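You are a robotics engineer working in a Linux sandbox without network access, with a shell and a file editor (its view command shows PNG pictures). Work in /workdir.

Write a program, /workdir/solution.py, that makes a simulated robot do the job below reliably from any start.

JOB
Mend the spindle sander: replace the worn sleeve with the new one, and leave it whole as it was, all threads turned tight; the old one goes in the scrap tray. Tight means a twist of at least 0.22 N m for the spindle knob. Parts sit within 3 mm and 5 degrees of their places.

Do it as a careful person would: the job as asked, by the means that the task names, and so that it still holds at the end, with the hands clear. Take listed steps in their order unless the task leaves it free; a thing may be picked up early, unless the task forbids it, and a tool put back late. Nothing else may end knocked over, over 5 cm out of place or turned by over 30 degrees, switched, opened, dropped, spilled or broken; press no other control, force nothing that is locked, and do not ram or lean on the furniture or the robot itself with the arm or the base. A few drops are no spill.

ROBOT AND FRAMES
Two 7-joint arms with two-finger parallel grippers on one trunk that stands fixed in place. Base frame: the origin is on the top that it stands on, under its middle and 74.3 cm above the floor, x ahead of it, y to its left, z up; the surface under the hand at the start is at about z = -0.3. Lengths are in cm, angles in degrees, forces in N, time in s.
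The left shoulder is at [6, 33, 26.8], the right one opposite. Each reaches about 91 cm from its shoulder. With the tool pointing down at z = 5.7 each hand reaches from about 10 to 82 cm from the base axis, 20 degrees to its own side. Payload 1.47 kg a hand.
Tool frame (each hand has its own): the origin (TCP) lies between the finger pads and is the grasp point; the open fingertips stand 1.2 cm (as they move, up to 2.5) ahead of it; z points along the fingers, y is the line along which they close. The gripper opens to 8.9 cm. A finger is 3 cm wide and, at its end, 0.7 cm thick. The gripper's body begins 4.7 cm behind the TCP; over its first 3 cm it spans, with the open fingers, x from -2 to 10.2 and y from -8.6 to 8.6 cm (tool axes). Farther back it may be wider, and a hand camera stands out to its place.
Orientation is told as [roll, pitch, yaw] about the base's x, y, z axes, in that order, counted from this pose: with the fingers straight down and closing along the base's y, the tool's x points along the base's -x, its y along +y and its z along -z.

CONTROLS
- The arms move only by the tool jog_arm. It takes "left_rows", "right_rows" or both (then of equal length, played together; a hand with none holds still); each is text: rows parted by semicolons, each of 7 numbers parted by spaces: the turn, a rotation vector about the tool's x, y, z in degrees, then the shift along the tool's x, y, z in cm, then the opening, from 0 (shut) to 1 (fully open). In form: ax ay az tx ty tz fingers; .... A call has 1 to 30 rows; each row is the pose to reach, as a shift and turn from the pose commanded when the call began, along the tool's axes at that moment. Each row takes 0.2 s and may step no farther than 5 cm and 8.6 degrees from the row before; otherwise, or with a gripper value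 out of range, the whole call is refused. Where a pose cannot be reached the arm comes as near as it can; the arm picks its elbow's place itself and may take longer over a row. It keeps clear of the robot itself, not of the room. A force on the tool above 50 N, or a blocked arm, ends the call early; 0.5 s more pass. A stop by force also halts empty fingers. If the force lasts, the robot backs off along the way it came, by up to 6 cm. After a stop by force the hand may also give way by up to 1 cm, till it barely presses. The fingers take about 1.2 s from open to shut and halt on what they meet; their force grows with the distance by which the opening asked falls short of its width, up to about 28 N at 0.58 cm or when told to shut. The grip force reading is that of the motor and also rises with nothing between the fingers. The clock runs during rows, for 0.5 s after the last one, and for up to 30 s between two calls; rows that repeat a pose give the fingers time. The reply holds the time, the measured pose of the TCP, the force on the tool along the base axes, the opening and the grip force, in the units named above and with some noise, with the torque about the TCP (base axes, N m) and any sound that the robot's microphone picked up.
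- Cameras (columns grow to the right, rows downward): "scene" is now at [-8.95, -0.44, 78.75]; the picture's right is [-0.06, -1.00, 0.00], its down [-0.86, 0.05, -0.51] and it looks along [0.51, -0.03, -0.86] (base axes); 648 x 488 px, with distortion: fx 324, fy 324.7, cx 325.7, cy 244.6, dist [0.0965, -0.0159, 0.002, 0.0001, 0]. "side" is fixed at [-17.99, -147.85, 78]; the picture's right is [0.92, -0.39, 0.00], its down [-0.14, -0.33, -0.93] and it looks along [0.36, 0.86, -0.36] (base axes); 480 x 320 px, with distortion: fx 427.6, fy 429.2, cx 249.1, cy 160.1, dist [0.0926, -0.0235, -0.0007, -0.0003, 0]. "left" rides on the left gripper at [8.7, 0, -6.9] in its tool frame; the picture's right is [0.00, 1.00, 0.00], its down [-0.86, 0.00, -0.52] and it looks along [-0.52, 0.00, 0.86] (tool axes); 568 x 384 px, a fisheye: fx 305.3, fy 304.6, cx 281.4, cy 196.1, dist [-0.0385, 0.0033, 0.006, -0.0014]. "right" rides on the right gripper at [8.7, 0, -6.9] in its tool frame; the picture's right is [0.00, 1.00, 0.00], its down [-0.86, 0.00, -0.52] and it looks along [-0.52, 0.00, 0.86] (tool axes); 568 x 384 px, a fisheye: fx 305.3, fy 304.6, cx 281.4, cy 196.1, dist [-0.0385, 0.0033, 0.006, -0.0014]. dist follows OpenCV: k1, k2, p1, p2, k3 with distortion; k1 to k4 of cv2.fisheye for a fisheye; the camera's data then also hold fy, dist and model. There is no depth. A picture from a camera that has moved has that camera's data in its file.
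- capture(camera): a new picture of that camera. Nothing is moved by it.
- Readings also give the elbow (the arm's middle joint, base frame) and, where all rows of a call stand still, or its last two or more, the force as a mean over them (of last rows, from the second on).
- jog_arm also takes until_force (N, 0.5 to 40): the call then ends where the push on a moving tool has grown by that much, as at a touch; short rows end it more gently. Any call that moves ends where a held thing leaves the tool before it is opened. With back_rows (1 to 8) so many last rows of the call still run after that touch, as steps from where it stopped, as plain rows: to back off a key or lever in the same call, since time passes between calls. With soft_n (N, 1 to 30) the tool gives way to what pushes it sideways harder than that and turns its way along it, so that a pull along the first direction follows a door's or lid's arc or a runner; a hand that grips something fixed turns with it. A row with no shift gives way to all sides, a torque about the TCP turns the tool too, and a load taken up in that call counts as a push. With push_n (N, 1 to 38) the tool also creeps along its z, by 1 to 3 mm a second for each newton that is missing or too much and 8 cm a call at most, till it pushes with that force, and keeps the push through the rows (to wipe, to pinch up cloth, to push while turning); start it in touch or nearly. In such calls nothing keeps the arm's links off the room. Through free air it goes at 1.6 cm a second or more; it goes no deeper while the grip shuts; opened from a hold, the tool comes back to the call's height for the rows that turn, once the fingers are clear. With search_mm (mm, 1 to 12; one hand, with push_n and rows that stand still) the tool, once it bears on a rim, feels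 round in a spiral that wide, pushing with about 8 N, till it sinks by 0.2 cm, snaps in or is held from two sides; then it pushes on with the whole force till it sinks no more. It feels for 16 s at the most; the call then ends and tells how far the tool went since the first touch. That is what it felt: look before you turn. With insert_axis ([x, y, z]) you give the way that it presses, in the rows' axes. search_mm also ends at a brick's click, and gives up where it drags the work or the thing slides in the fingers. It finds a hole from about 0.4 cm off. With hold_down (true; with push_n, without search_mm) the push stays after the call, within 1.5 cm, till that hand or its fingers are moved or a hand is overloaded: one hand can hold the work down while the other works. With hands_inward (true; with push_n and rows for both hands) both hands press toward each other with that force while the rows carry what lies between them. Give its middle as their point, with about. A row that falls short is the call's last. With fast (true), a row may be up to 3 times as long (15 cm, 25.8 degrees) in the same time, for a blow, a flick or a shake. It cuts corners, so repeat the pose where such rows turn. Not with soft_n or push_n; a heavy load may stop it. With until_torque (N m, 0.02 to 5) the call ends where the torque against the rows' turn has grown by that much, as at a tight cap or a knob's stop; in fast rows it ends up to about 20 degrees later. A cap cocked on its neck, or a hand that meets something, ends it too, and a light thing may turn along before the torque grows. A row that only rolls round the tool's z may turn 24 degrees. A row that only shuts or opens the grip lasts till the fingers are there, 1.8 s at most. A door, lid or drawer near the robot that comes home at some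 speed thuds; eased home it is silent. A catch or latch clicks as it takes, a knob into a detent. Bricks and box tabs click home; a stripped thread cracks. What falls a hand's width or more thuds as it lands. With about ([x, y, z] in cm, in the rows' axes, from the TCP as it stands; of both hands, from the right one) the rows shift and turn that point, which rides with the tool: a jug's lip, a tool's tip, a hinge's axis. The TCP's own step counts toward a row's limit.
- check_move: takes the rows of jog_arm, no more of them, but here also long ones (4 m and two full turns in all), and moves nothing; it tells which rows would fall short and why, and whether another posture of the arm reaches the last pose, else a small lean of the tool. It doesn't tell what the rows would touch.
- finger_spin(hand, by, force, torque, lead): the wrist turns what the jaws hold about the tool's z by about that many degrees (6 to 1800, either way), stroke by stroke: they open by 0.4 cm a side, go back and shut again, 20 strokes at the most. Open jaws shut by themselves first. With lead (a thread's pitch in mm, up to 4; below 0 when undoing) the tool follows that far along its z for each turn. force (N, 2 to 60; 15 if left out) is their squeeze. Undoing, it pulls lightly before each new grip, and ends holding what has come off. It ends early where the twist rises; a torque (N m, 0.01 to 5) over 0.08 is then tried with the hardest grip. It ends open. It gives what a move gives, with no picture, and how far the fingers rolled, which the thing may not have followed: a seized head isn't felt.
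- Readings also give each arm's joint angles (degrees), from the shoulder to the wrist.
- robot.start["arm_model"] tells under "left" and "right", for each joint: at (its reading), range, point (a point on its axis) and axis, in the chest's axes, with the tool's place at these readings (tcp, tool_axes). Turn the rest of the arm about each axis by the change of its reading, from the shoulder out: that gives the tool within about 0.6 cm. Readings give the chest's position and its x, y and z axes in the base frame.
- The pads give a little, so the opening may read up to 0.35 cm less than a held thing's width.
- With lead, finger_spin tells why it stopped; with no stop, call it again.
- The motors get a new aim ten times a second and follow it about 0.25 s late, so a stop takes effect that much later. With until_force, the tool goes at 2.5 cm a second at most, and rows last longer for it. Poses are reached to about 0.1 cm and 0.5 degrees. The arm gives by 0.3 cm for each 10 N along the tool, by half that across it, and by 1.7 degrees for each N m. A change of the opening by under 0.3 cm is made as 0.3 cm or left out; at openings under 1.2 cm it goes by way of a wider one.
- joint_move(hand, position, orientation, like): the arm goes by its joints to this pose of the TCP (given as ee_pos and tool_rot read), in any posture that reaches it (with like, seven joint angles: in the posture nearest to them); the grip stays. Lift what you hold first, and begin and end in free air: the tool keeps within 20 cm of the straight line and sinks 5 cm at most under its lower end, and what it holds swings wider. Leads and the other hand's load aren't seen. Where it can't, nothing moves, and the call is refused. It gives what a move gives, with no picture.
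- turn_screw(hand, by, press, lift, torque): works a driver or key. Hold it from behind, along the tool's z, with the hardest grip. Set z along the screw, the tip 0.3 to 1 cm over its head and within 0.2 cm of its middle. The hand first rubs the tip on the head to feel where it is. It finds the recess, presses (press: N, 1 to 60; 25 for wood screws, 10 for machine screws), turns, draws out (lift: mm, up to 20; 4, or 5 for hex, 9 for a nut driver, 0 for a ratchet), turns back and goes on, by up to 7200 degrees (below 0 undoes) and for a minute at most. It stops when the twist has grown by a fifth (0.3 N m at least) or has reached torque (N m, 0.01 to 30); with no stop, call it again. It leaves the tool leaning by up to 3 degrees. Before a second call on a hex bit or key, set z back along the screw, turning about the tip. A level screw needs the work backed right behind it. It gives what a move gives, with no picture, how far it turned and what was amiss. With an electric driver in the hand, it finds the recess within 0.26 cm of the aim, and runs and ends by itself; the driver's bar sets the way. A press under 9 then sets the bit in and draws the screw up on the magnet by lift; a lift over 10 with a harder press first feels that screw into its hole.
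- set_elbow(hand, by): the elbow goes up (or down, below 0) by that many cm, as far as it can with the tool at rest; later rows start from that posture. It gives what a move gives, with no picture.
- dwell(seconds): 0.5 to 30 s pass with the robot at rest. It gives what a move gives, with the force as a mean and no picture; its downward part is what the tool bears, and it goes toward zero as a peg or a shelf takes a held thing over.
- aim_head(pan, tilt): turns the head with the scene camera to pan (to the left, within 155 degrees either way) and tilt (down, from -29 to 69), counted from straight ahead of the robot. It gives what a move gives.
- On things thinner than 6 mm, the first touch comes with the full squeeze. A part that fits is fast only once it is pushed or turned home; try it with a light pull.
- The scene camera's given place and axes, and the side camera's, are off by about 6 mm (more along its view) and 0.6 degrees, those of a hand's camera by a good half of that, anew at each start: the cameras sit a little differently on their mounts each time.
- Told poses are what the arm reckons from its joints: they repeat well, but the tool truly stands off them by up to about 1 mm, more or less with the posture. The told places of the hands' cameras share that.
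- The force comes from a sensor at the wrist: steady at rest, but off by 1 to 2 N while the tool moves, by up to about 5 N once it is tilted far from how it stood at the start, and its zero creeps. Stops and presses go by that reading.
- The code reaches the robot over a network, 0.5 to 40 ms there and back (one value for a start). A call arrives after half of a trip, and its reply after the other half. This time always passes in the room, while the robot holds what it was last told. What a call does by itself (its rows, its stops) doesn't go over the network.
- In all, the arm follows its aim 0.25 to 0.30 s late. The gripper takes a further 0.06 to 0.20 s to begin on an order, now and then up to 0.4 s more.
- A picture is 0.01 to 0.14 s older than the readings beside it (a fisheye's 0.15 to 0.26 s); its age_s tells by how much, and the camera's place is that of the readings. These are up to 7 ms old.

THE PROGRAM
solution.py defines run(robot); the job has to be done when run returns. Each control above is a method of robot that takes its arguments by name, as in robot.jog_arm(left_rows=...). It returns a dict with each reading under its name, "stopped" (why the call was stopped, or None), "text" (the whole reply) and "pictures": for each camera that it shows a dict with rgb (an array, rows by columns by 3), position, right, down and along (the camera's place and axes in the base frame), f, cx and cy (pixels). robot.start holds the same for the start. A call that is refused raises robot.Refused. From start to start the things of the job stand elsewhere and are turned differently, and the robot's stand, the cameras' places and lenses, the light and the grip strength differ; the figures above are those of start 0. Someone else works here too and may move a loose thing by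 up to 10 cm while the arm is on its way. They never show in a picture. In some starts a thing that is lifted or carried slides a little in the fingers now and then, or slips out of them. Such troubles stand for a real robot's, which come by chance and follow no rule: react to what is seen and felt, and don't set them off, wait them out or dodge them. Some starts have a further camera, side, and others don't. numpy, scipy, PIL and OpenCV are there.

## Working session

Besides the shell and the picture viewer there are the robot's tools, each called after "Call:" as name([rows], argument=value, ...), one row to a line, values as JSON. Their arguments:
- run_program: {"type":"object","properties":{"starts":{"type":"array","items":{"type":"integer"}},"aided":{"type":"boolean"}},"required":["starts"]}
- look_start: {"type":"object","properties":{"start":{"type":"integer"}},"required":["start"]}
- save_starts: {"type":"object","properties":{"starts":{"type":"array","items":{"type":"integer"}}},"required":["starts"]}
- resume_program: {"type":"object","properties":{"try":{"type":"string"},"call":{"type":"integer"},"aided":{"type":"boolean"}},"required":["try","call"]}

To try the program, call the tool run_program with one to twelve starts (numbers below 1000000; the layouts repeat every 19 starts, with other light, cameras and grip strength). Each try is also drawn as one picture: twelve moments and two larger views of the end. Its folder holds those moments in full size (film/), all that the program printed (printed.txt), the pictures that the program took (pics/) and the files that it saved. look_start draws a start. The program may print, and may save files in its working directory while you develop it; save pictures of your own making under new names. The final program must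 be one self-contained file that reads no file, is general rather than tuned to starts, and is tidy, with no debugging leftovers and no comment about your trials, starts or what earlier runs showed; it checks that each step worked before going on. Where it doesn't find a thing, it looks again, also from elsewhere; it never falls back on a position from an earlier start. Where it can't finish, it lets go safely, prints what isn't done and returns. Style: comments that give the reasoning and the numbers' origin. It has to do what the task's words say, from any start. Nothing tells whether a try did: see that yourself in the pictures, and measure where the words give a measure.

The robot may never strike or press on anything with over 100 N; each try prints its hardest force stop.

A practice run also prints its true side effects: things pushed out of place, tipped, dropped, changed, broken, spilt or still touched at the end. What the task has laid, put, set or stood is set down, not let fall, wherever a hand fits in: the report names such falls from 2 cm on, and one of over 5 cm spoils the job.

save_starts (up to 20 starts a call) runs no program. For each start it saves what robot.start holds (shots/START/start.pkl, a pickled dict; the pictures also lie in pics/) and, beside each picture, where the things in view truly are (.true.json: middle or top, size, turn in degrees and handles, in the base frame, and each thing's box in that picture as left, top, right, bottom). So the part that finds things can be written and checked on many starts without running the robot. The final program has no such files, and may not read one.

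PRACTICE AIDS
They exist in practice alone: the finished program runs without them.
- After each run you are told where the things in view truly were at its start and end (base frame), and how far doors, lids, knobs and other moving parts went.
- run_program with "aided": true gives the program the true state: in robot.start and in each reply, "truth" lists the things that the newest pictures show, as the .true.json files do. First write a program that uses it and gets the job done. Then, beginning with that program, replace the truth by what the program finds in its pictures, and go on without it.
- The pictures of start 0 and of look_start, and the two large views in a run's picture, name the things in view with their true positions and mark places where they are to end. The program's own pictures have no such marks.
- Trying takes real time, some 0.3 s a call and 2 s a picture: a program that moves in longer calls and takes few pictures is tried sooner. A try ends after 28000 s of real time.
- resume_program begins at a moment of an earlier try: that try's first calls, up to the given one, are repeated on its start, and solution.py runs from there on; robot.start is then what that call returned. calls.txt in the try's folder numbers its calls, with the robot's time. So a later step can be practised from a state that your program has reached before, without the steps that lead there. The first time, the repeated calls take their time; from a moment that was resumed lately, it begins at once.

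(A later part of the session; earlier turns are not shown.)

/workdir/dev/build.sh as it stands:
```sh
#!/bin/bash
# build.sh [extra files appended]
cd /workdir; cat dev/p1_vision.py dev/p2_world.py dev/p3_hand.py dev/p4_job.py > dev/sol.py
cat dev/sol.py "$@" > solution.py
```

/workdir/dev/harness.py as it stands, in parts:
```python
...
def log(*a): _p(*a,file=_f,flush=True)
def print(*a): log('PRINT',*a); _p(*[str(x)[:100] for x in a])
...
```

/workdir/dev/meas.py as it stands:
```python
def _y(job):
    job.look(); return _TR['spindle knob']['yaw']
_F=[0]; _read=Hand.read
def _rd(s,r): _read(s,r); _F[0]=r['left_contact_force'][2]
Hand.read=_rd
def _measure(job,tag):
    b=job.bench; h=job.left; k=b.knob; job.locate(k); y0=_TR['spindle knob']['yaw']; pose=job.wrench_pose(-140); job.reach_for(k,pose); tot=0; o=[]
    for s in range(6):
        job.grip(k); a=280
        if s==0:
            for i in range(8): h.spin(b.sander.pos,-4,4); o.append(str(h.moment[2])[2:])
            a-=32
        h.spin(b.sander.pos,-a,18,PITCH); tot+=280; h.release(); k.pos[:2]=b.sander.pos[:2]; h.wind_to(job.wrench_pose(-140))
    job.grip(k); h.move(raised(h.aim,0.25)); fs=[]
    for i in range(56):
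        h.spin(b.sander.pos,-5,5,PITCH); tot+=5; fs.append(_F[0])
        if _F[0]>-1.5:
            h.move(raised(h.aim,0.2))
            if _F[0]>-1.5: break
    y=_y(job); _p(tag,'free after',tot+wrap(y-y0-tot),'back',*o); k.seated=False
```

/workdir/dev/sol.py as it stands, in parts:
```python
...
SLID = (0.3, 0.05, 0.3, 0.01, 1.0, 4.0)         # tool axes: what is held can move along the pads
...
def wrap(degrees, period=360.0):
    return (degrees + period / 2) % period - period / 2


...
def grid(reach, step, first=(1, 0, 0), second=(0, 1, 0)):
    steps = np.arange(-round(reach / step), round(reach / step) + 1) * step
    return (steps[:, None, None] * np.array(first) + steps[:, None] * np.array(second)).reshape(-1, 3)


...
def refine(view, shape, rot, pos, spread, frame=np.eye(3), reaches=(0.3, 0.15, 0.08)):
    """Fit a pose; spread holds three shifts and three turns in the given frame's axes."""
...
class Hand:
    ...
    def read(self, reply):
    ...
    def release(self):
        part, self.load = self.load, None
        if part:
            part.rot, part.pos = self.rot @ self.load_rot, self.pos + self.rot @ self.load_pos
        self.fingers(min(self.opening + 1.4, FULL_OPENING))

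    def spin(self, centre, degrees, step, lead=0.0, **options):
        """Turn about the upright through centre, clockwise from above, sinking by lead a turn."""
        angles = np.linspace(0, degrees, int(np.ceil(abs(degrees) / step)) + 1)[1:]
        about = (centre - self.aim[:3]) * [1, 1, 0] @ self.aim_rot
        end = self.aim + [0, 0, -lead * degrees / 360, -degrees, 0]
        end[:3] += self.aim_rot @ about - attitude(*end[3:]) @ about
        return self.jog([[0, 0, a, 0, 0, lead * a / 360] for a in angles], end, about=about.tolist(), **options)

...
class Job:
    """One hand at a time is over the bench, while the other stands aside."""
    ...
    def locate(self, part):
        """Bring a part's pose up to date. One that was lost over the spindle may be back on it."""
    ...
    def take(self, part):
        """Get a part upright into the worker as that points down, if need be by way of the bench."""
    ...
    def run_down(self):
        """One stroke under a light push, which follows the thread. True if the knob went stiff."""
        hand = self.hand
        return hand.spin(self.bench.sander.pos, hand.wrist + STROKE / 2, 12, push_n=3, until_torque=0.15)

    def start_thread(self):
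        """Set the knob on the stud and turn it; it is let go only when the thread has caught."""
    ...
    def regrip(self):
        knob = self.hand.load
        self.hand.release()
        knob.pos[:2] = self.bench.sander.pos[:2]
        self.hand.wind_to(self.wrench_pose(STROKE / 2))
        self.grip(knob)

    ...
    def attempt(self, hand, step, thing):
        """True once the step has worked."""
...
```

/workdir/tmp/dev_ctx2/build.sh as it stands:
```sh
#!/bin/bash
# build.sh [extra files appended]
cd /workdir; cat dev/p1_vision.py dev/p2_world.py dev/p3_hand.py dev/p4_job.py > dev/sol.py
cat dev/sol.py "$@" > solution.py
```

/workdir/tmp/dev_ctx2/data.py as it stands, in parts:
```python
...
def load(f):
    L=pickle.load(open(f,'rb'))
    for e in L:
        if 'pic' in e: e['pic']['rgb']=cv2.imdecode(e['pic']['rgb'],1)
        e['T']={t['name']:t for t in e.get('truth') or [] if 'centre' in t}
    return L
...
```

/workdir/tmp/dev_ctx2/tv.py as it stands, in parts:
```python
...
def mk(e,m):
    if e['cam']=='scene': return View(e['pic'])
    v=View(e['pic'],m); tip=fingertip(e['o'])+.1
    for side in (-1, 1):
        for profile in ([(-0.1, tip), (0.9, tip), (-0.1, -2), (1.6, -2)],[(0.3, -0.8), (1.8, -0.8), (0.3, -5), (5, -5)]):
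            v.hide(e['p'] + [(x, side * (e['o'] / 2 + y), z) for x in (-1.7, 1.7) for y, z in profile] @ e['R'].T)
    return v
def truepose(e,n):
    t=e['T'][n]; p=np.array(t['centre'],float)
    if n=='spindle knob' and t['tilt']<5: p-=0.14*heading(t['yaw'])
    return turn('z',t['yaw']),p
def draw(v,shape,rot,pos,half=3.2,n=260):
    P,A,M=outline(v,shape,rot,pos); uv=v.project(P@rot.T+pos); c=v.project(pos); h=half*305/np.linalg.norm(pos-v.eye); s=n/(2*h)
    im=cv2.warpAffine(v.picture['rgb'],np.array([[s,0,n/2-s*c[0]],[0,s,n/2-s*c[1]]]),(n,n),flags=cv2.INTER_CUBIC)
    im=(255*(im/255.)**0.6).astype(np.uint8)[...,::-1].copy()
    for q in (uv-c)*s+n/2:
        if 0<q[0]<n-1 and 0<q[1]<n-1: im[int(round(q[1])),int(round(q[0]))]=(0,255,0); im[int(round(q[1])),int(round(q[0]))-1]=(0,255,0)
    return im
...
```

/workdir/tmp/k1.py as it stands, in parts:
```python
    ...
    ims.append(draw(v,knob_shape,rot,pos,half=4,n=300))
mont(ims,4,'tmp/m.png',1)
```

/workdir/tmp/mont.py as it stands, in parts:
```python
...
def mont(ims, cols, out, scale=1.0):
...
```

Call:
run_program(starts=[1,16,5], aided=true)

```text
start 1: the program ran to its end; ended at 1040 s after 662 calls; force stops 8, the hardest at 76 N; side effects: sleeve knob is still touched; picture: runs/025_start1/film.png
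truly, at the start (base frame, cm): new sleeve middle [17.1, 27.2, 3.2], turned -20.0 degrees; drum washer middle [22.2, 4.1, 12.0], turned -87.0 degrees; spindle knob middle [22.2, 4.0, 13.7], turned -87.0 degrees; worn sleeve middle [22.2, 4.1, 7.8], turned -87.0 degrees; scrap tray top [23.2, -17.8, -0.2], turned -87.0 degrees; leaflet middle [43.6, -21.1, 12.6], turned -85.0 degrees; pale diagonal middle [31.1, 46.1, 1.3], turned -87.0 degrees; pale diagonal middle [26.6, 45.9, 1.3], turned -87.0 degrees; pale diagonal middle [22.1, 45.7, 1.3], turned -87.0 degrees; diagonal holder middle [24.3, 45.8, 0.2], turned -87.0 degrees; pale diagonal middle [17.6, 45.5, 1.3], turned -87.0 degrees
truly, at the end (base frame, cm): new sleeve middle [17.1, 27.2, 3.2], turned -20.0 degrees; drum washer middle [22.2, 4.2, 12.0], turned -124.0 degrees; spindle knob middle [22.1, 4.2, 14.4], turned 134.0 degrees; worn sleeve middle [22.2, 4.1, 7.8], turned -122.0 degrees; scrap tray top [23.2, -17.8, -0.2], turned -87.0 degrees; scrap tray middle [23.2, -17.8, 1.4], turned -87.0 degrees; leaflet middle [43.6, -21.1, 12.6], turned -85.0 degrees; pale diagonal middle [22.1, 45.7, 1.3], turned -87.0 degrees; diagonal holder middle [24.3, 45.8, 0.2], turned -87.0 degrees
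start free after 1876.0 back .09 .06 0 .03 .04 .02 0 0
Trouble: the left hand didn't get where it was sent. stopped in row 1 (left hand): the force on the 
normal free after 1961.0 back .36 .19 .16 .19 .14 .15 .12 .11
Trouble: the left hand didn't get where it was sent. stopped in row 5 (left hand): the force on the 
Trouble: the left hand didn't get where it was sent. stopped in row 6 (left hand): the force on the 
Trouble: the left hand didn't get where it was sent. stopped in row 6 (left hand): the force on the 
Trouble: the left hand didn't get where it was sent. stopped in row 6 (left hand): the force on the 
Trouble: the knob is no longer in the fingers
Trouble: the left hand didn't get where it was sent. stopped in row 3 (left hand): the force on the 
no washer free after 1959.0 back .37 .46 .28 .17 .61 .43 .43 .32
CRASH se Trouble(f"the {self.side} hand didn't get where it was sent. {stopped}")
<run_path>.Trouble: the left hand didn't get where it was sent. stopped in row 5 (left hand): the force on the tool passed its limit at 75 N (the readings are from after the stop); the commanded pose is now the measured one

start 16: the program ran to its end; ended at 834 s after 548 calls; force stops 0; side effects: none; picture: runs/025_start16/film.png
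truly, at the start (base frame, cm): new sleeve middle [36.6, 5.0, 3.1], turned 69.0 degrees; drum washer middle [26.7, -7.3, 11.9], turned -93.0 degrees; spindle knob middle [26.7, -7.5, 13.6], turned -93.0 degrees; worn sleeve middle [26.7, -7.3, 7.7], turned -93.0 degrees; scrap tray top [25.7, -29.3, -0.3], turned -93.0 degrees; leaflet middle [46.2, -36.2, 12.5], turned -96.0 degrees; scrap tray middle [25.7, -29.3, 1.3], turned -93.0 degrees
truly, at the end (base frame, cm): rubber drum middle [26.7, -7.4, 7.6], turned -102.0 degrees; new sleeve middle [36.6, 5.0, 3.1], turned 69.0 degrees; drum washer middle [35.8, 16.2, -0.3], turned 160.0 degrees; spindle knob middle [45.9, -1.0, 0.5], turned -86.0 degrees; worn sleeve middle [26.7, -7.4, 7.7], turned -133.0 degrees; scrap tray top [25.7, -29.3, -0.3], turned -93.0 degrees; pale diagonal middle [39.4, 33.6, 1.2], turned -93.0 degrees; scrap tray middle [25.7, -29.3, 1.3], turned -93.0 degrees; leaflet middle [46.2, -36.2, 12.5], turned -96.0 degrees; pale diagonal middle [34.9, 33.8, 1.2], turned -93.0 degrees; diagonal holder middle [32.6, 33.9, 0.1], turned -93.0 degrees; pale diagonal middle [30.4, 34.0, 1.2], turned -93.0 degrees; pale diagonal middle [25.9, 34.2, 1.2], turned -93.0 degrees
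start free after 1876.0 back .09 .06 .02 .05 .04 01 .02 .03
Trouble: the knob doesn't meet the stud
normal free after 1951.0 back .42 .27 .37 .28 .22 .21 .24 .14
Trouble: the knob is no longer where it was seen
no washer free after 1874.0 back .29 .27 .21 .18 .13 .07 .02 .01

start 5: the program ran to its end; ended at 806 s after 546 calls; force stops 3, the hardest at 71 N; side effects: none; picture: runs/025_start5/film.png
truly, at the start (base frame, cm): new sleeve middle [25.2, 20.8, 3.4], turned -116.0 degrees; drum washer middle [34.5, -0.3, 12.2], turned -86.0 degrees; spindle knob middle [34.5, -0.5, 13.9], turned -86.0 degrees; worn sleeve middle [34.5, -0.3, 8.0], turned -86.0 degrees; scrap tray top [36.0, -22.3, 0.0], turned -86.0 degrees; scrap tray middle [36.0, -22.3, 1.6], turned -86.0 degrees; leaflet middle [58.6, -19.1, 12.8], turned -81.0 degrees
truly, at the end (base frame, cm): new sleeve middle [25.2, 20.8, 3.4], turned -116.0 degrees; drum washer middle [34.5, -0.4, 12.2], turned -140.0 degrees; spindle knob middle [34.6, -0.2, 14.6], turned 52.0 degrees; worn sleeve middle [34.5, -0.4, 8.0], turned -117.0 degrees; scrap tray top [36.0, -22.3, 0.0], turned -86.0 degrees; scrap tray middle [36.0, -22.3, 1.6], turned -86.0 degrees; leaflet middle [58.6, -19.1, 12.8], turned -81.0 degrees
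start free after 1876.0 back .08 .09 .04 .06 .06 .01 .02 .02
normal free after 1959.0 back .68 .38 .26 .18 .16 .24 .16 .23
Trouble: the left hand didn't get where it was sent. stopped in row 5 (left hand): the force on the 
Trouble: the left hand didn't get where it was sent. stopped in row 6 (left hand): the force on the 
Trouble: the left hand didn't get where it was sent. stopped in row 6 (left hand): the force on the 
Trouble: the knob is no longer in the fingers
Trouble: the washer is no longer in the fingers
Trouble: the left hand didn't get where it was sent. stopped in row 1 (left hand): the held thing le
no washer free after 1961.0 back .67 .64 .36 .45 .37 .27 .32 .24
CRASH py", line 685, in follow
    if self.jog(self.rows(chunk), chunk[-1], **options):
       ~~~~~~~~^^^^^^^^^^^^^^^^^^^^^^^^^^^^^^^^^^^^^^^^
  File "solution.py", line 667, in jog
    raise Trouble(f"the {lost.name} is no longer in the fingers")
<run_path>.Trouble: the knob is no longer in the fingers
```

```bash
cd /workdir/dev; cat > x1.py <<'E'
def _cyc(job,tag):
    b=job.bench; h=job.left; y0=_y(job); Y=lambda:f'<{wrap(y0-_y(job)):.0f}>'
    for c in range(3):
        o=[]; n=0; T=[0,0]
        while n<5 and len(T)<45:
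            h.spin(b.sander.pos,4,4); T.append(h.moment[2]); o.append(f'{100*T[-1]:.0f}'); n+=n>0 or np.median(T[-3:])>.42
            if len(T)%4==2: o.append(Y())
        o.append('end'+Y()+str(h.opening)); job.regrip(); _p(tag,*o,'regrip'+Y(),h.opening)
    h.release()
def _run(robot):
    job=Job(robot); b=job.bench; h=job.left; k=b.knob
    job.hand,job.idle=job.right,job.left
    job.attempt(h,job.survey,b.new)
    for tag in ('W','N'):
        job.attempt(h,job.take_off,k)
        if tag=='N': job.attempt(h,job.take_off,b.washer)
        job.attempt(h,lambda k:(job.locate(k),job.take(k),job.start_thread()),k)
        for i in range(10):
            job.regrip()
            if job.run_down(): break
        _cyc(job,tag)
E
cd .. && dev/build.sh dev/harness.py dev/meas.py dev/x1.py; grep -B7 "meet the stud" runs/025_start16/log.txt | grep -v pic# | sed -E "s/ t=\S+//; s/ g=\S+//; s/'//g" | cut -c1-260;  grep -m1 -B3 "PRINT Tr" runs/025_start1/log.txt | cut -c1-200
```

```text
  check_load knob sup=([0.8, 0.8, 0.79], 25) in=[0.05, 0.03, 1.55] tilt=0.1 foot=[-0.02, 0.17, 14.76] err=[-0.02, 0.11, -0.09] truetilt=0
    147 jog l  p=[26.7, -7.35, 16.28] r=[0.0, 0.1, -98.9] f=[0.0, 0.1, -0.1] mz=0.02 o=3.8 q3,7=35,145  
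    148 jog l {until_force: 2.5} p=[26.71, -7.32, 15.78] r=[0.0, 0.2, -98.5] f=[-1.4, 0.9, 1.2] mz=0.0 o=3.8 q3,7=35,146 stopped in row 8 (left hand): the force on the tool changed by as much as was asked; the commanded pose now li 
    149 jog l {push_n: 5, search_mm: 4} p=[26.72, -7.25, 15.78] r=[-0.7, 0.0, -99.4] f=[-4.3, -1.1, 7.4] mz=0.02 o=3.8 q3,7=34,144  [the left tool went since the first touch: [0.02, 0.06, 0.01]]
  check_load knob sup=([0.75, 0.74, 0.74], 25) in=[-0.58, 0.03, 2.05] tilt=2.0 foot=[-0.15, -0.58, 13.28] err=[-0.12, -0.5, -0.47] truetilt=0
PRINT Trouble: the knob doesnt meet the stud
  run_down True foot=12.73
    185 jog l  t=306.4 p=[22.26, 4.02, 14.93] r=[0.0, 0.3, 28.7] f=[0.1, -1.5, -0.4] mz=0.15 o=3.69 g=27.9 q3,7=2,-92  
    186 jog l  t=307.2 p=[22.26, 4.02, 14.96] r=[0.1, 0.3, 27.8] f=[0.6, -2.2, -0.3] mz=-0.04 o=3.69 g=27.9 q3,7=2,-92 stopped in row 1 (left hand): the force on the tool passed its limit at 50 N (the
PRINT Trouble: the left hand didn't get where it was sent. stopped in row 1 (left hand): the force on the tool passed its limit at 50 N (the readings are from after the stop); the commanded pose is no
```

Call:
run_program(starts=[2,7,18], aided=true)

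```text
start 2: the program ran to its end; ended at 638 s after 395 calls; force stops 0; side effects: none; picture: runs/026_start2/film.png
truly, at the start (base frame, cm): new sleeve middle [43.6, 23.3, 3.8], turned -58.0 degrees; drum washer middle [32.8, 1.1, 12.6], turned -94.0 degrees; spindle knob middle [32.8, 1.0, 14.3], turned -94.0 degrees; worn sleeve middle [32.8, 1.1, 8.4], turned -94.0 degrees; scrap tray top [31.1, -20.8, 0.4], turned -94.0 degrees; leaflet middle [58.2, -25.9, 13.2], turned -93.0 degrees; scrap tray middle [31.1, -20.8, 2.0], turned -94.0 degrees; pale diagonal middle [37.8, 42.4, 1.9], turned -94.0 degrees; pale diagonal middle [33.3, 42.7, 1.9], turned -94.0 degrees; pale diagonal middle [42.3, 42.0, 1.9], turned -94.0 degrees; diagonal holder middle [40.0, 42.2, 0.8], turned -94.0 degrees; pale diagonal middle [46.7, 41.7, 1.9], turned -94.0 degrees
truly, at the end (base frame, cm): rubber drum middle [32.8, 1.1, 8.3], turned -95.0 degrees; new sleeve middle [43.6, 23.3, 3.8], turned -58.0 degrees; drum washer middle [49.9, 14.0, 0.4], turned -95.0 degrees; spindle knob middle [32.8, 1.3, 14.3], turned 112.0 degrees; worn sleeve middle [32.8, 1.1, 8.4], turned -95.0 degrees; scrap tray top [31.1, -20.8, 0.4], turned -94.0 degrees; scrap tray middle [31.1, -20.8, 2.0], turned -94.0 degrees; leaflet middle [58.2, -25.9, 13.2], turned -93.0 degrees; pale diagonal middle [37.8, 42.4, 1.9], turned -94.0 degrees; pale diagonal middle [33.3, 42.7, 1.9], turned -94.0 degrees; pale diagonal middle [42.3, 42.0, 1.9], turned -94.0 degrees; diagonal holder middle [40.0, 42.2, 0.8], turned -94.0 degrees
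W 20 49 53 45 <10> 22 68 64 end<12>3.81 regrip<12> 3.81
W 53 53 47 50 <23> 23 53 end<26>3.81 regrip<26> 3.81
W 39 40 31 66 <27> 48 57 54 46 <29> 51 end<29>3.81 regrip<29> 3.81
N 22 28 30 29 <15> 81 71 61 55 <15> 60 52 end<15>3.81 regrip<15> 3.81
N 49 46 46 75 <15> 70 50 end<15>3.81 regrip<15> 3.81
N 55 57 52 50 <15> 41 30 end<15>3.67 regrip<15> 3.73

start 7: the program ran to its end; ended at 636 s after 398 calls; force stops 0; side effects: none; picture: runs/026_start7/film.png
truly, at the start (base frame, cm): new sleeve middle [20.6, 17.7, 3.4], turned -16.0 degrees; drum washer middle [32.2, 0.0, 12.2], turned -87.0 degrees; spindle knob middle [32.2, -0.1, 13.9], turned -87.0 degrees; worn sleeve middle [32.2, 0.0, 8.0], turned -87.0 degrees; scrap tray top [33.2, -22.0, 0.0], turned -87.0 degrees; leaflet middle [57.4, -12.5, 12.8], turned -84.0 degrees; scrap tray middle [33.2, -22.0, 1.6], turned -87.0 degrees
truly, at the end (base frame, cm): rubber drum middle [32.2, 0.0, 7.9], turned -88.0 degrees; new sleeve middle [20.6, 17.7, 3.4], turned -16.0 degrees; drum washer middle [41.9, 24.2, 0.0], turned -91.0 degrees; spindle knob middle [32.3, 0.2, 13.9], turned 80.0 degrees; worn sleeve middle [32.2, 0.0, 8.0], turned -90.0 degrees; scrap tray top [33.2, -22.0, 0.0], turned -87.0 degrees; scrap tray middle [33.2, -22.0, 1.6], turned -87.0 degrees; leaflet middle [57.4, -12.5, 12.8], turned -84.0 degrees; pale diagonal middle [32.2, 41.5, 1.5], turned -87.0 degrees; pale diagonal middle [27.7, 41.3, 1.5], turned -87.0 degrees; pale diagonal middle [36.7, 41.7, 1.5], turned -87.0 degrees; diagonal holder middle [34.4, 41.6, 0.4], turned -87.0 degrees; pale diagonal middle [41.2, 41.9, 1.5], turned -87.0 degrees
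W 32 83 73 64 <4> 65 55 47 end<5>3.81 regrip<5> 3.81
W 32 51 41 20 <9> 53 73 66 65 <13> 57 55 end<15>3.81 regrip<15> 3.81
W 61 46 46 44 <15> 35 66 end<16>3.68 regrip<16> 3.68
N 25 26 29 80 <13> 71 68 65 57 <13> 56 end<13>3.81 regrip<13> 3.81
N 50 52 39 68 <13> 79 69 end<13>3.76 regrip<13> 3.76
N 67 63 56 50 <13> 49 35 end<13>3.71 regrip<13> 3.71

start 18: the program ran to its end; ended at 628 s after 387 calls; force stops 0; side effects: none; picture: runs/026_start18/film.png
truly, at the start (base frame, cm): new sleeve middle [17.5, 16.5, 3.3], turned 150.0 degrees; drum washer middle [26.3, -0.4, 12.2], turned -94.0 degrees; spindle knob middle [26.3, -0.6, 13.9], turned -94.0 degrees; worn sleeve middle [26.3, -0.4, 7.9], turned -94.0 degrees; scrap tray top [24.7, -22.4, -0.1], turned -94.0 degrees; leaflet middle [49.8, -24.0, 12.8], turned -83.0 degrees; scrap tray middle [24.7, -22.4, 1.5], turned -94.0 degrees
truly, at the end (base frame, cm): rubber drum middle [26.3, -0.4, 7.9], turned -94.0 degrees; new sleeve middle [17.5, 16.5, 3.3], turned 150.0 degrees; drum washer middle [41.1, 14.9, 0.0], turned -69.0 degrees; spindle knob middle [26.4, -0.3, 13.9], turned 42.0 degrees; worn sleeve middle [26.3, -0.4, 7.9], turned -97.0 degrees; scrap tray top [24.7, -22.4, -0.1], turned -94.0 degrees; scrap tray middle [24.7, -22.4, 1.5], turned -94.0 degrees; leaflet middle [49.8, -24.0, 12.8], turned -83.0 degrees; pale diagonal middle [31.1, 40.8, 1.4], turned -94.0 degrees; pale diagonal middle [26.6, 41.2, 1.4], turned -94.0 degrees; pale diagonal middle [35.6, 40.5, 1.4], turned -94.0 degrees; diagonal holder middle [33.4, 40.7, 0.3], turned -94.0 degrees
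W 76 54 55 56 <5> 14 21 end<13>3.8 regrip<13> 3.8
W 50 64 39 51 <17> 29 38 end<25>3.8 regrip<25> 3.8
W 44 15 61 73 <27> 66 64 56 end<29>3.8 regrip<29> 3.8
N 20 26 27 28 <15> 81 63 55 61 <16> 60 53 end<16>3.8 regrip<16> 3.8
N 41 47 39 63 <16> 74 68 57 52 <16> end<16>3.8 regrip<16> 3.8
N 62 55 49 36 <16> 57 77 end<16>3.71 regrip<16> 3.71
```

```bash
cd /workdir; dev/build.sh && cat > tmp/k3.py <<'E'
import sys,re; sys.path.insert(0,'dev')
from tv import *
for run,pat in (('025_start16','in=[-0.58, 0.03, 2.05]'),('022_start17','in=[-0.55, -0.09, 1.98]')):
    T=open(f'runs/{run}/log.txt').read(); i=int(re.findall(r'pic#(\d+)',T[:T.index(pat)])[-1])
    L=load(f'runs/{run}/log.pkl'); ims=[] if run[2]=='5' else ims
    for e in L[i-1:i+1]:
        v=mk(e,e['mount']); rot,pos=truepose(e,'spindle knob'); R=e['R']; o=[]
        for s in sorted(grid(0.8, 0.4, R[:, 0], R[:, 2]), key=np.linalg.norm):
            a=refine(v,knob_shape,rot,pos+s,SLID,R); o.append((round(float(a[0]),2),round(float(np.linalg.norm(pos-v.eye)/np.linalg.norm(a[2]-v.eye)),3),a))
        o.sort(key=lambda x:-x[0]); print(run,e['load'],np.round((pos-e['p'])@R,2),[x[:2] for x in o[:12:2]]); ims.append(draw(v,knob_shape,*o[0][2][1:],n=300))
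mont(ims,4,'tmp/m.png',1)
E
python3 tmp/k3.py
```

```text
025_start16 knob [-0.05  0.07  1.46] [(0.79, 1.008), (0.77, 1.011), (0.77, 1.01), (0.77, 1.009), (0.77, 1.015), (0.72, 0.972)]
025_start16 knob [-0.07  0.07  1.58] [(0.74, 0.959), (0.73, 1.014), (0.72, 0.963), (0.72, 1.015), (0.72, 1.016), (0.72, 1.016)]
022_start17 None [-0.01 -0.14  1.63] [(0.76, 1.014), (0.76, 1.015), (0.75, 1.012), (0.75, 1.011), (0.75, 1.01), (0.66, 0.998)]
022_start17 knob [-0.09 -0.07  1.61] [(0.8, 1.003), (0.8, 1.004), (0.79, 1.004), (0.79, 1.0), (0.78, 0.959), (0.76, 0.958)]
```

View /workdir/tmp/m.png

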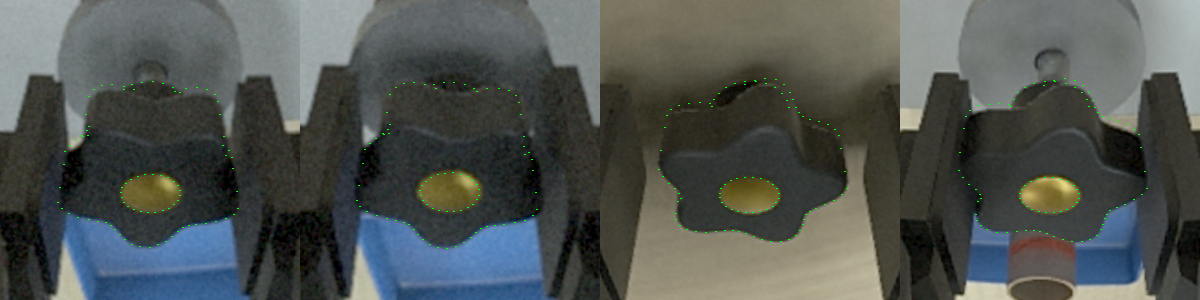

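```bash
cd /workdir && wc -l dev/p*.py && cat dev/p1_vision.py
```

```text
  373 dev/p1_vision.py
  185 dev/p2_world.py
  210 dev/p3_hand.py
  557 dev/p4_job.py
 1325 total
"""Change the sleeve of a spindle sander.

The stack on the spindle is, from below: rubber drum with the sleeve round it, washer, star knob.
One hand unscrews the knob, lays knob and washer aside, stands the worn sleeve in the scrap tray,
slides the new one over the drum, puts washer and knob back and tightens the knob.

Every part is found by fitting its outline to pictures of the hand's camera: before it is gripped,
again in the fingers, and once more after it is let go. Lengths are in cm, angles in degrees.
"""
import cv2
import numpy as np
from scipy import ndimage
from scipy.optimize import least_squares
from scipy.spatial.transform import Rotation

# Sizes of the things, measured in pictures rectified to their planes. Heights are over the bench.
PLATE_HALF = np.array([8.8, 9.8])   # the sander's steel table, front to back and side to side
PLATE_TOP = 4.6
RING_R, RING_TOP = 3.55, 4.7        # the red throat ring round the spindle
DRUM_TOP = 12.2
STUD_TOP = 13.8
KNOB_TOP = 15.6
PITCH = 0.125                       # an M8 right-hand thread
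TRAY_HALF = np.array([6.8, 6.3])
TRAY_FLOOR, TRAY_RIM = 0.4, 4.0
# The loose parts have their origin at half their height.
SLEEVE_R, BORE_R, SLEEVE_HALF = 2.04, 1.88, 3.8
WASHER_R, WASHER_HALF = 2.36, 0.45
KNOB_R, LOBE_DEPTH, HUB_R, BRASS_R, KNOB_HALF = 1.92, 0.54, 0.89, 0.58, 1.25
KNOB_HEAD = (-0.14, 1.18)           # lower and upper edge of the lobed head

TALLEST = 28.0                      # nothing on the bench is higher; the leaflets stand 26.5
WALL = 33.0                         # room behind the spindle: it is bolted down 38 or more from the wall
REACH = (20.5, 66.0)                # level distance from the shoulder at which a wrist works freely

# How far a pose may be off its guess: three shifts and three turns.
ON_FLOOR = (0.4, 0.4, 0.02, 0.01, 0.01, 8.0)    # base axes: what lies on a floor can only slide
ON_SPINDLE = (0.02, 0.02, 0.02, 0.01, 0.01, 8.0)
SLID = (0.3, 0.05, 0.3, 0.01, 1.0, 4.0)         # tool axes: what is held can move along the pads

UP = np.array([0.0, 0.0, 1.0])


def turn(axis, degrees):
    return Rotation.from_euler(axis, degrees, degrees=True).as_matrix()


def unit(v):
    return v / (np.linalg.norm(v, axis=-1, keepdims=True) + 1e-12)


def bearing(v):
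    return np.degrees(np.arctan2(v[1], v[0]))


def heading(degrees):
    return np.array([np.cos(np.radians(degrees)), np.sin(np.radians(degrees)), 0.0])


def wrap(degrees, period=360.0):
    return (degrees + period / 2) % period - period / 2


def apart(a, b):
    """Level distance between two points."""
    return np.hypot(a[0] - b[0], a[1] - b[1])


def ramp(x, zero, one):
    return np.clip((x - zero) / (one - zero), 0.0, 1.0)


# ------------------------------------------------------------------------------------ pictures

class View:
    """A picture with its camera. Colours are taken relative to the wood of the bench, which fills
    much of every picture and so cancels the camera's exposure and colour cast."""

    def __init__(self, picture, mount=np.zeros(6)):
        self.picture = picture
        self.set_mount(mount)
        rgb = picture["rgb"].astype(np.float32)
        log = np.log(cv2.GaussianBlur(rgb, (0, 0), 1.0) + 10)   # the 10 calms the grain in the dark
        tone = np.dstack([log[..., 0] - log[..., 1], log[..., 1] - log[..., 2], log.mean(axis=2)])
        woody = (np.abs(tone[..., 0] - 0.15) < 0.25) & (np.abs(tone[..., 1] - 0.38) < 0.24)
        woody &= tone[..., 2] > np.percentile(tone[..., 2], 45)
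        wood = np.median(tone[woody], axis=0) if woody.sum() > 500 else np.array([0.1, 0.25, 4.9])
        self.red, self.yellow, self.light = np.moveaxis(tone - wood, 2, 0).astype(np.float32)
        self.colour = cv2.GaussianBlur(rgb, (0, 0), 0.6) / np.exp(wood[2], dtype=np.float32)
        self.hidden = np.zeros(rgb.shape[:2], np.float32)       # 1 where the hand's own fingers are
        self.masks = {}

    def set_mount(self, mount):
        """Correct the told camera pose by a shift and a rotation vector in the camera's axes."""
        told = np.column_stack([self.picture[k] for k in ("right", "down", "along")])
        self.eye = self.picture["position"] + told @ mount[:3]
        self.axes = told @ Rotation.from_rotvec(mount[3:], degrees=True).as_matrix()

    def project(self, points):
        pic, k = self.picture, self.picture["dist"]
        q = (points - self.eye) @ self.axes
        depth = np.maximum(q[..., 2], 1e-3)
        x, y = q[..., 0] / depth, q[..., 1] / depth
        r = np.hypot(x, y) + 1e-9
        if pic["model"] == "fisheye":
            t = np.arctan(r)
            scale = t * (1 + t * t * np.polyval(k[3::-1], t * t)) / r
            u, v = x * scale, y * scale
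        else:
            r2 = np.minimum(r * r, 4.0)     # beyond the picture's corners the polynomial folds back
            scale = 1 + r2 * (k[0] + r2 * (k[1] + r2 * k[4]))
            u = x * scale + 2 * k[2] * x * y + k[3] * (r2 + 2 * x * x)
            v = y * scale + k[2] * (r2 + 2 * y * y) + 2 * k[3] * x * y
        return np.stack([pic["f"] * u + pic["cx"], pic["fy"] * v + pic["cy"]], axis=-1)

    def sample(self, image, points, outside=0.0):
        """The image's values where the points appear."""
        pixels = np.moveaxis(self.project(points), -1, 0)[::-1]
        if image.ndim == 2:
            return ndimage.map_coordinates(image, pixels, order=1, cval=outside)
        return np.stack([ndimage.map_coordinates(image[..., c], pixels, order=1, mode="nearest")
                         for c in range(3)], axis=-1)

    def shows(self, points):
        return self.sample(self.hidden, points, outside=1.0) < 0.5

    def hide(self, corners):
        cv2.fillConvexPoly(self.hidden, cv2.convexHull(self.project(corners).astype(np.int32)), 1.0)

    def mask(self, name):
        """How well each pixel has a material's colour, from 0 to 1. The ramps lie between these
        (red, yellow, light) tones: wood (0, 0, 0), paper (-0.05, -0.13, 0), steel (-0.11, -0.24, 0.2), ring (0.6, -0.2,
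        -0.7), new sleeve (0.75, 0.15, -1.2), worn sleeve (0.15, -0.12, -1.2), knob (-0.12, -0.24,
        -0.5 to -1.7), brass (0.1, 0.7, any), tray (-0.55, -0.7, -0.3)."""
        if name not in self.masks:
            red, yellow, light = self.red, self.yellow, self.light
            self.masks[name] = {
                "wood": lambda: (ramp(abs(red), 0.22, 0.14) * ramp(abs(yellow - 0.06), 0.14, 0.11)
                                 * ramp(light, -1.0, -0.8)),
                "steel": lambda: (ramp(yellow, -0.06, -0.17) * ramp(abs(red + 0.1), 0.25, 0.12)
                                  * ramp(light, -1.2, -0.8)),
                "ring": lambda: ramp(red, 0.2, 0.45) * ramp(yellow, 0.02, -0.08),
                "new": lambda: ramp(red, 0.3, 0.55) * ramp(yellow, -0.14, -0.04),
                "worn": lambda: ramp(light, -0.45, -0.85) * ramp(red, -0.1, 0.0) * ramp(red, 0.7, 0.55),
                "knob": lambda: (ramp(light + 2 * yellow, -0.5, -0.85) * ramp(light, -0.1, -0.35)
                                 * ramp(abs(red + 0.1), 0.25, 0.12)),
                "brass": lambda: ramp(yellow, 0.05, 0.3) * ramp(red, 0.45, 0.3),
                "hollow": lambda: ramp(light, -0.3, -1.5),
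                "tray": lambda: ramp(red + yellow, -0.55, -0.9),
            }[name]() * (1 - self.hidden)
        return self.masks[name]


# -------------------------------------------------------------------------------------- shapes

# The mix of R, G and B that falls most surely from a material to what lies round it, and how much
# any change of colour counts: the washer mirrors its surroundings, the red sleeve stands in a red ring.
EDGE_MIX = {"ring": (1, -1, 0, 0), "new": (1, -1, 0, 0.4), "brass": (0.5, 0.5, -1, 0), "tray": (-1, 0, 1, 0),
            "worn": (-0.3, -0.4, -0.3, 0), "knob": (-0.6, -0.4, 0, 0), "hollow": (-0.4, -0.4, -0.2, 0),
            "steel": (0, 0, 0, 1)}


def circle(radius, count=48):
    angle = (np.arange(count) + 0.5) * 2 * np.pi / count
    radius = radius(angle) if callable(radius) else radius
    return np.column_stack([radius * np.cos(angle), radius * np.sin(angle), np.zeros(count)])


def rectangle(half, per_side=14):
    corners = np.array([[1, 1, 0], [-1, 1, 0], [-1, -1, 0], [1, -1, 0], [1, 1, 0]]) * [*half, 0]
    part = np.linspace(0.08, 0.92, per_side)[:, None]
    return np.vstack([a + part * (b - a) for a, b in zip(corners, corners[1:])])


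def edge(points, along, outward, eye, material):
    """Edge points, each with the direction in which the eye sees across the edge, outward."""
    across = unit(np.cross(along, points - eye))
    across *= np.where(np.sum(across * outward, axis=1) < 0, -1, 1)[:, None]
    return points, across, np.full(len(points), material, dtype=object)


def only(edges, keep):
    return tuple(column[keep] for column in edges)


def joined(edges):
    return tuple(np.concatenate(column) for column in zip(*edges))


def tangents(loop):
    return unit(np.roll(loop, -1, axis=0) - np.roll(loop, 1, axis=0))


def face(loop, z, eye, material):
    along = tangents(loop)
    return edge(loop + z * UP, along, np.cross(along, UP), eye, material)


def prism(loop, low, high, eye, material, rims):
    """The edges of an upright prism. rims(end seen, wall seen) picks the stretches of its rims."""
    along = tangents(loop)
    outward = np.cross(along, UP)
    facing = np.sum(outward * (eye - loop), axis=1)
    edges = []
    for z, normal in ((low, -UP), (high, UP)):
        keep = rims((eye - z * UP) @ normal > 0, facing > 0)
        away = np.where(facing[:, None] > 0, normal, outward)
        edges.append(edge(loop[keep] + z * UP, along[keep], away[keep], eye, material))
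    count = max(1, int((high - low) / 0.45))
    levels = (low + (np.arange(count) + 0.5) * (high - low) / count)[:, None] * UP
    for i in np.flatnonzero(facing * np.roll(facing, 1) < 0):
        share = facing[i] / (facing[i] - facing[i - 1])
        edges.append(edge(loop[i] + share * (loop[i - 1] - loop[i]) + levels, UP, outward[i], eye, material))
    return edges


def sleeve_shape(material):
    """The outer wall as far as it is seen, and the dark bore behind the near half of the pale rim."""
    def shape(eye):
        edges = prism(circle(SLEEVE_R), -SLEEVE_HALF, SLEEVE_HALF, eye, material, lambda end, wall: wall)
        if abs(eye[2]) - SLEEVE_HALF > 0.25 * np.linalg.norm(eye):
            bore = face(circle(BORE_R), np.copysign(SLEEVE_HALF, eye[2]), eye, "hollow")
            edges.append(only(bore, bore[0][:, :2] @ unit(eye[:2]) > -0.6))
        return edges
    return shape


def washer_shape(eye):
    return prism(circle(WASHER_R, 64), -WASHER_HALF, WASHER_HALF, eye, "steel", np.logical_or)


def lobes(angle):
    return KNOB_R - LOBE_DEPTH * (1 - np.cos(5 * angle)) / 2


def knob_shape(eye):
    """Outline of the five-lobed head on its hub (a lobe points along x), and the brass insert."""
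    edges = joined(prism(circle(lobes, 60), *KNOB_HEAD, eye, "knob", np.logical_xor)
                   + prism(circle(HUB_R, 24), -KNOB_HALF, KNOB_HEAD[0], eye, "knob", np.logical_xor))
    # Black on black shows nothing: keep an edge only if the ray just outside it misses the knob.
    points, across, _ = edges
    ray = (points + 0.1 * across)[:, None] + np.linspace(-3, 3, 25)[:, None] * unit(points - eye)[:, None]
    x, y, z = np.moveaxis(ray, 2, 0)
    hit = (abs(z) < KNOB_HALF) & (np.hypot(x, y) < np.where(z > KNOB_HEAD[0], lobes(np.arctan2(y, x)), HUB_R))
    brass = [face(circle(BRASS_R, 24), KNOB_HALF, eye, "brass")] if unit(eye)[2] > 0.35 else []
    return [only(edges, ~hit.any(axis=1))] + brass


def ring_edge(eye):
    """The red ring as far as the stack doesn't cover it. The sander's origin is on the bench."""
    ring = face(circle(RING_R, 72), RING_TOP, eye, "ring")
    at_washer = ring[0] + (eye - ring[0]) * (DRUM_TOP - RING_TOP) / (eye[2] - RING_TOP)
    return only(ring, (np.hypot(*at_washer[:, :2].T) > WASHER_R + 0.4) & (ring[0][:, :2] @ unit(eye[:2]) > -1.5))


def sander_shape(eye):
    return [ring_edge(eye), face(rectangle(PLATE_HALF), PLATE_TOP, eye, "steel")]


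def spindle_marks(eye):
    """Two sharp circles on the spindle's axis, 11 cm apart in height."""
    return [ring_edge(eye), face(circle(BRASS_R, 36), KNOB_TOP, eye, "brass")]


def tray_shape(eye):
    return prism(rectangle(TRAY_HALF), 0.0, TRAY_RIM, eye, "tray", np.logical_xor)[:2]


# ------------------------------------------------------------------------------------- fitting

def outline(view, shape, rot, pos):
    """A shape's edges in its own axes, as this view would see them."""
    return joined(shape((view.eye - pos) @ rot))


def best_pose(views, shape, poses, shifts, band):
    """Of all poses, each with all shifts, the one that best has the shape's colour just inside
    its outline (by band) and not just outside. Returns the score, from 0 to 1, and the pose."""
    best = (-np.inf, None, None)
    for rot, pos in poses:
        total, seen, count = np.zeros(len(shifts)), np.zeros(len(shifts)), 0
        for view in views:
            points, across, material = outline(view, shape, rot, pos)
            points, across = points @ rot.T + pos + shifts[:, None], across @ rot.T
            count += len(material)
            for name in set(material):
                at, step = points[:, material == name], band * across[material == name]
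                shown = view.shows(at + step) & view.shows(at - step)
                fall = view.sample(view.mask(name), at - step) - view.sample(view.mask(name), at + step)
                if name == "steel":     # steel on steel shows only as a step in brightness
                    jump = view.sample(view.light, at - step) - view.sample(view.light, at + step)
                    fall = np.maximum(fall, ramp(abs(jump), 0.08, 0.4))
                total += (fall * shown).sum(axis=1)
                seen += shown.sum(axis=1)
        score = total / np.maximum(seen, 0.6 * count)
        if score.max() > best[0]:
            best = (score.max(), rot, pos + shifts[score.argmax()])
    return best


def grid(reach, step, first=(1, 0, 0), second=(0, 1, 0)):
    steps = np.arange(-round(reach / step), round(reach / step) + 1) * step
    return (steps[:, None, None] * np.array(first) + steps[:, None] * np.array(second)).reshape(-1, 3)


def trace(view, shape, rot, pos, reach):
    """Seek the picture's edge across each edge point. Gives the points that have one, the planes
    through the camera in which they lie (in its axes), and how many points were in sight."""
    points, across, material = outline(view, shape, rot, pos)
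    at, across = points @ rot.T + pos, across @ rot.T
    pixel = np.linalg.norm(at - view.eye, axis=1, keepdims=True) / view.picture["f"]
    half = int(max(2 * reach / pixel.mean(), 4)) + 2
    offsets = np.arange(-half, half + 1) * 0.5                  # in pixels
    along = unit(np.cross(across, at - view.eye)) * pixel
    lines = at[:, None] + offsets[:, None] * (across * pixel)[:, None]
    profile = np.mean([view.sample(view.colour, lines + s * along[:, None]) for s in (-1.2, 0, 1.2)], axis=0)
    fall = profile[:, :-4] - profile[:, 4:]
    mix = np.array([EDGE_MIX[name] for name in material], float)[:, None]
    change = np.hypot(fall.mean(axis=2), 1.5 * (fall[..., 0] - fall[..., 2]))
    strength = np.maximum(np.sum(fall * mix[..., :3], axis=2), change * mix[..., 3])
    peak = strength[:, 1:-1].argmax(axis=1) + 1
    before, top, after = (strength[np.arange(len(peak)), peak + s] for s in (-1, 0, 1))
    offset = offsets[peak + 2] + 0.25 * (before - after) / np.minimum(before - 2 * top + after, -1e-9)
    shown = view.shows(at + 2 * pixel * across) & view.shows(at - 2 * pixel * across)
    # Grain makes steps of about 1 % of the wood's brightness; an edge has to stand out from that.
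    good = shown & (top > 0.025) & (top >= before) & (top >= after)
    planes = unit(np.cross(along, at + offset[:, None] * pixel * across - view.eye)) @ view.axes
    return points[good], planes[good], max(shown.sum(), 0.5 * len(shown))


def fit(views, shape, pose_of, spread, reaches=(0.3, 0.15, 0.08)):
    """Refine pose_of(x) from x = 0 until the outline lies on the pictures' edges; spread says how
    far each unknown is expected from 0. Returns x and the share of the outline that is confirmed."""
    def misses(x):
        rot, pos = pose_of(x)
        return np.concatenate([
            np.sum(unit(points @ rot.T + pos - view.eye) @ view.axes * planes, axis=1) * view.picture["f"]
            for view, (points, planes, _) in zip(views, traces)])

    def cost(x):
        miss = misses(x)    # in pixels; Cauchy's loss lets stray edges count for little
        return np.concatenate([np.sign(miss) * np.sqrt(np.log1p((miss / 0.7) ** 2)), x / spread])

    x = np.zeros(len(spread))
    for reach in reaches:
        traces = [trace(view, shape, *pose_of(x), reach) for view in views]
        x = least_squares(cost, x, x_scale=spread, xtol=1e-4, ftol=1e-5).x
    return x, np.sum(abs(misses(x)) < 1.2) / sum(count for _, _, count in traces)


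def refine(view, shape, rot, pos, spread, frame=np.eye(3), reaches=(0.3, 0.15, 0.08)):
    """Fit a pose; spread holds three shifts and three turns in the given frame's axes."""
    def pose_of(x):
        return Rotation.from_rotvec(frame @ x[3:], degrees=True).as_matrix() @ rot, pos + frame @ x[:3]

    x, support = fit([view], shape, pose_of, np.array(spread), reaches)
    return (support, *pose_of(x))


def spots(view, material, z, size, middle, reach, count):
    """Places on the level z, within reach of middle, that have a patch of the material about
    size across with little of it round about; the likeliest first."""
    step = 0.5
    places = grid(reach + size, step) + [middle[0], middle[1], z]
    side = int(np.sqrt(len(places)))
    plan = view.sample(view.mask(material), places).reshape(side, side)
    width = size / step
    score = cv2.GaussianBlur(plan, (0, 0), 0.25 * width) - cv2.GaussianBlur(plan, (0, 0), 0.6 * width)
    peaks = np.flatnonzero((score == ndimage.maximum_filter(score, int(width))) & (score > 0.1))
    peaks = [i for i in peaks[np.argsort(-score.ravel()[peaks])] if apart(places[i], middle) <= reach]
    return [places[i] for i in peaks[:count]]
```

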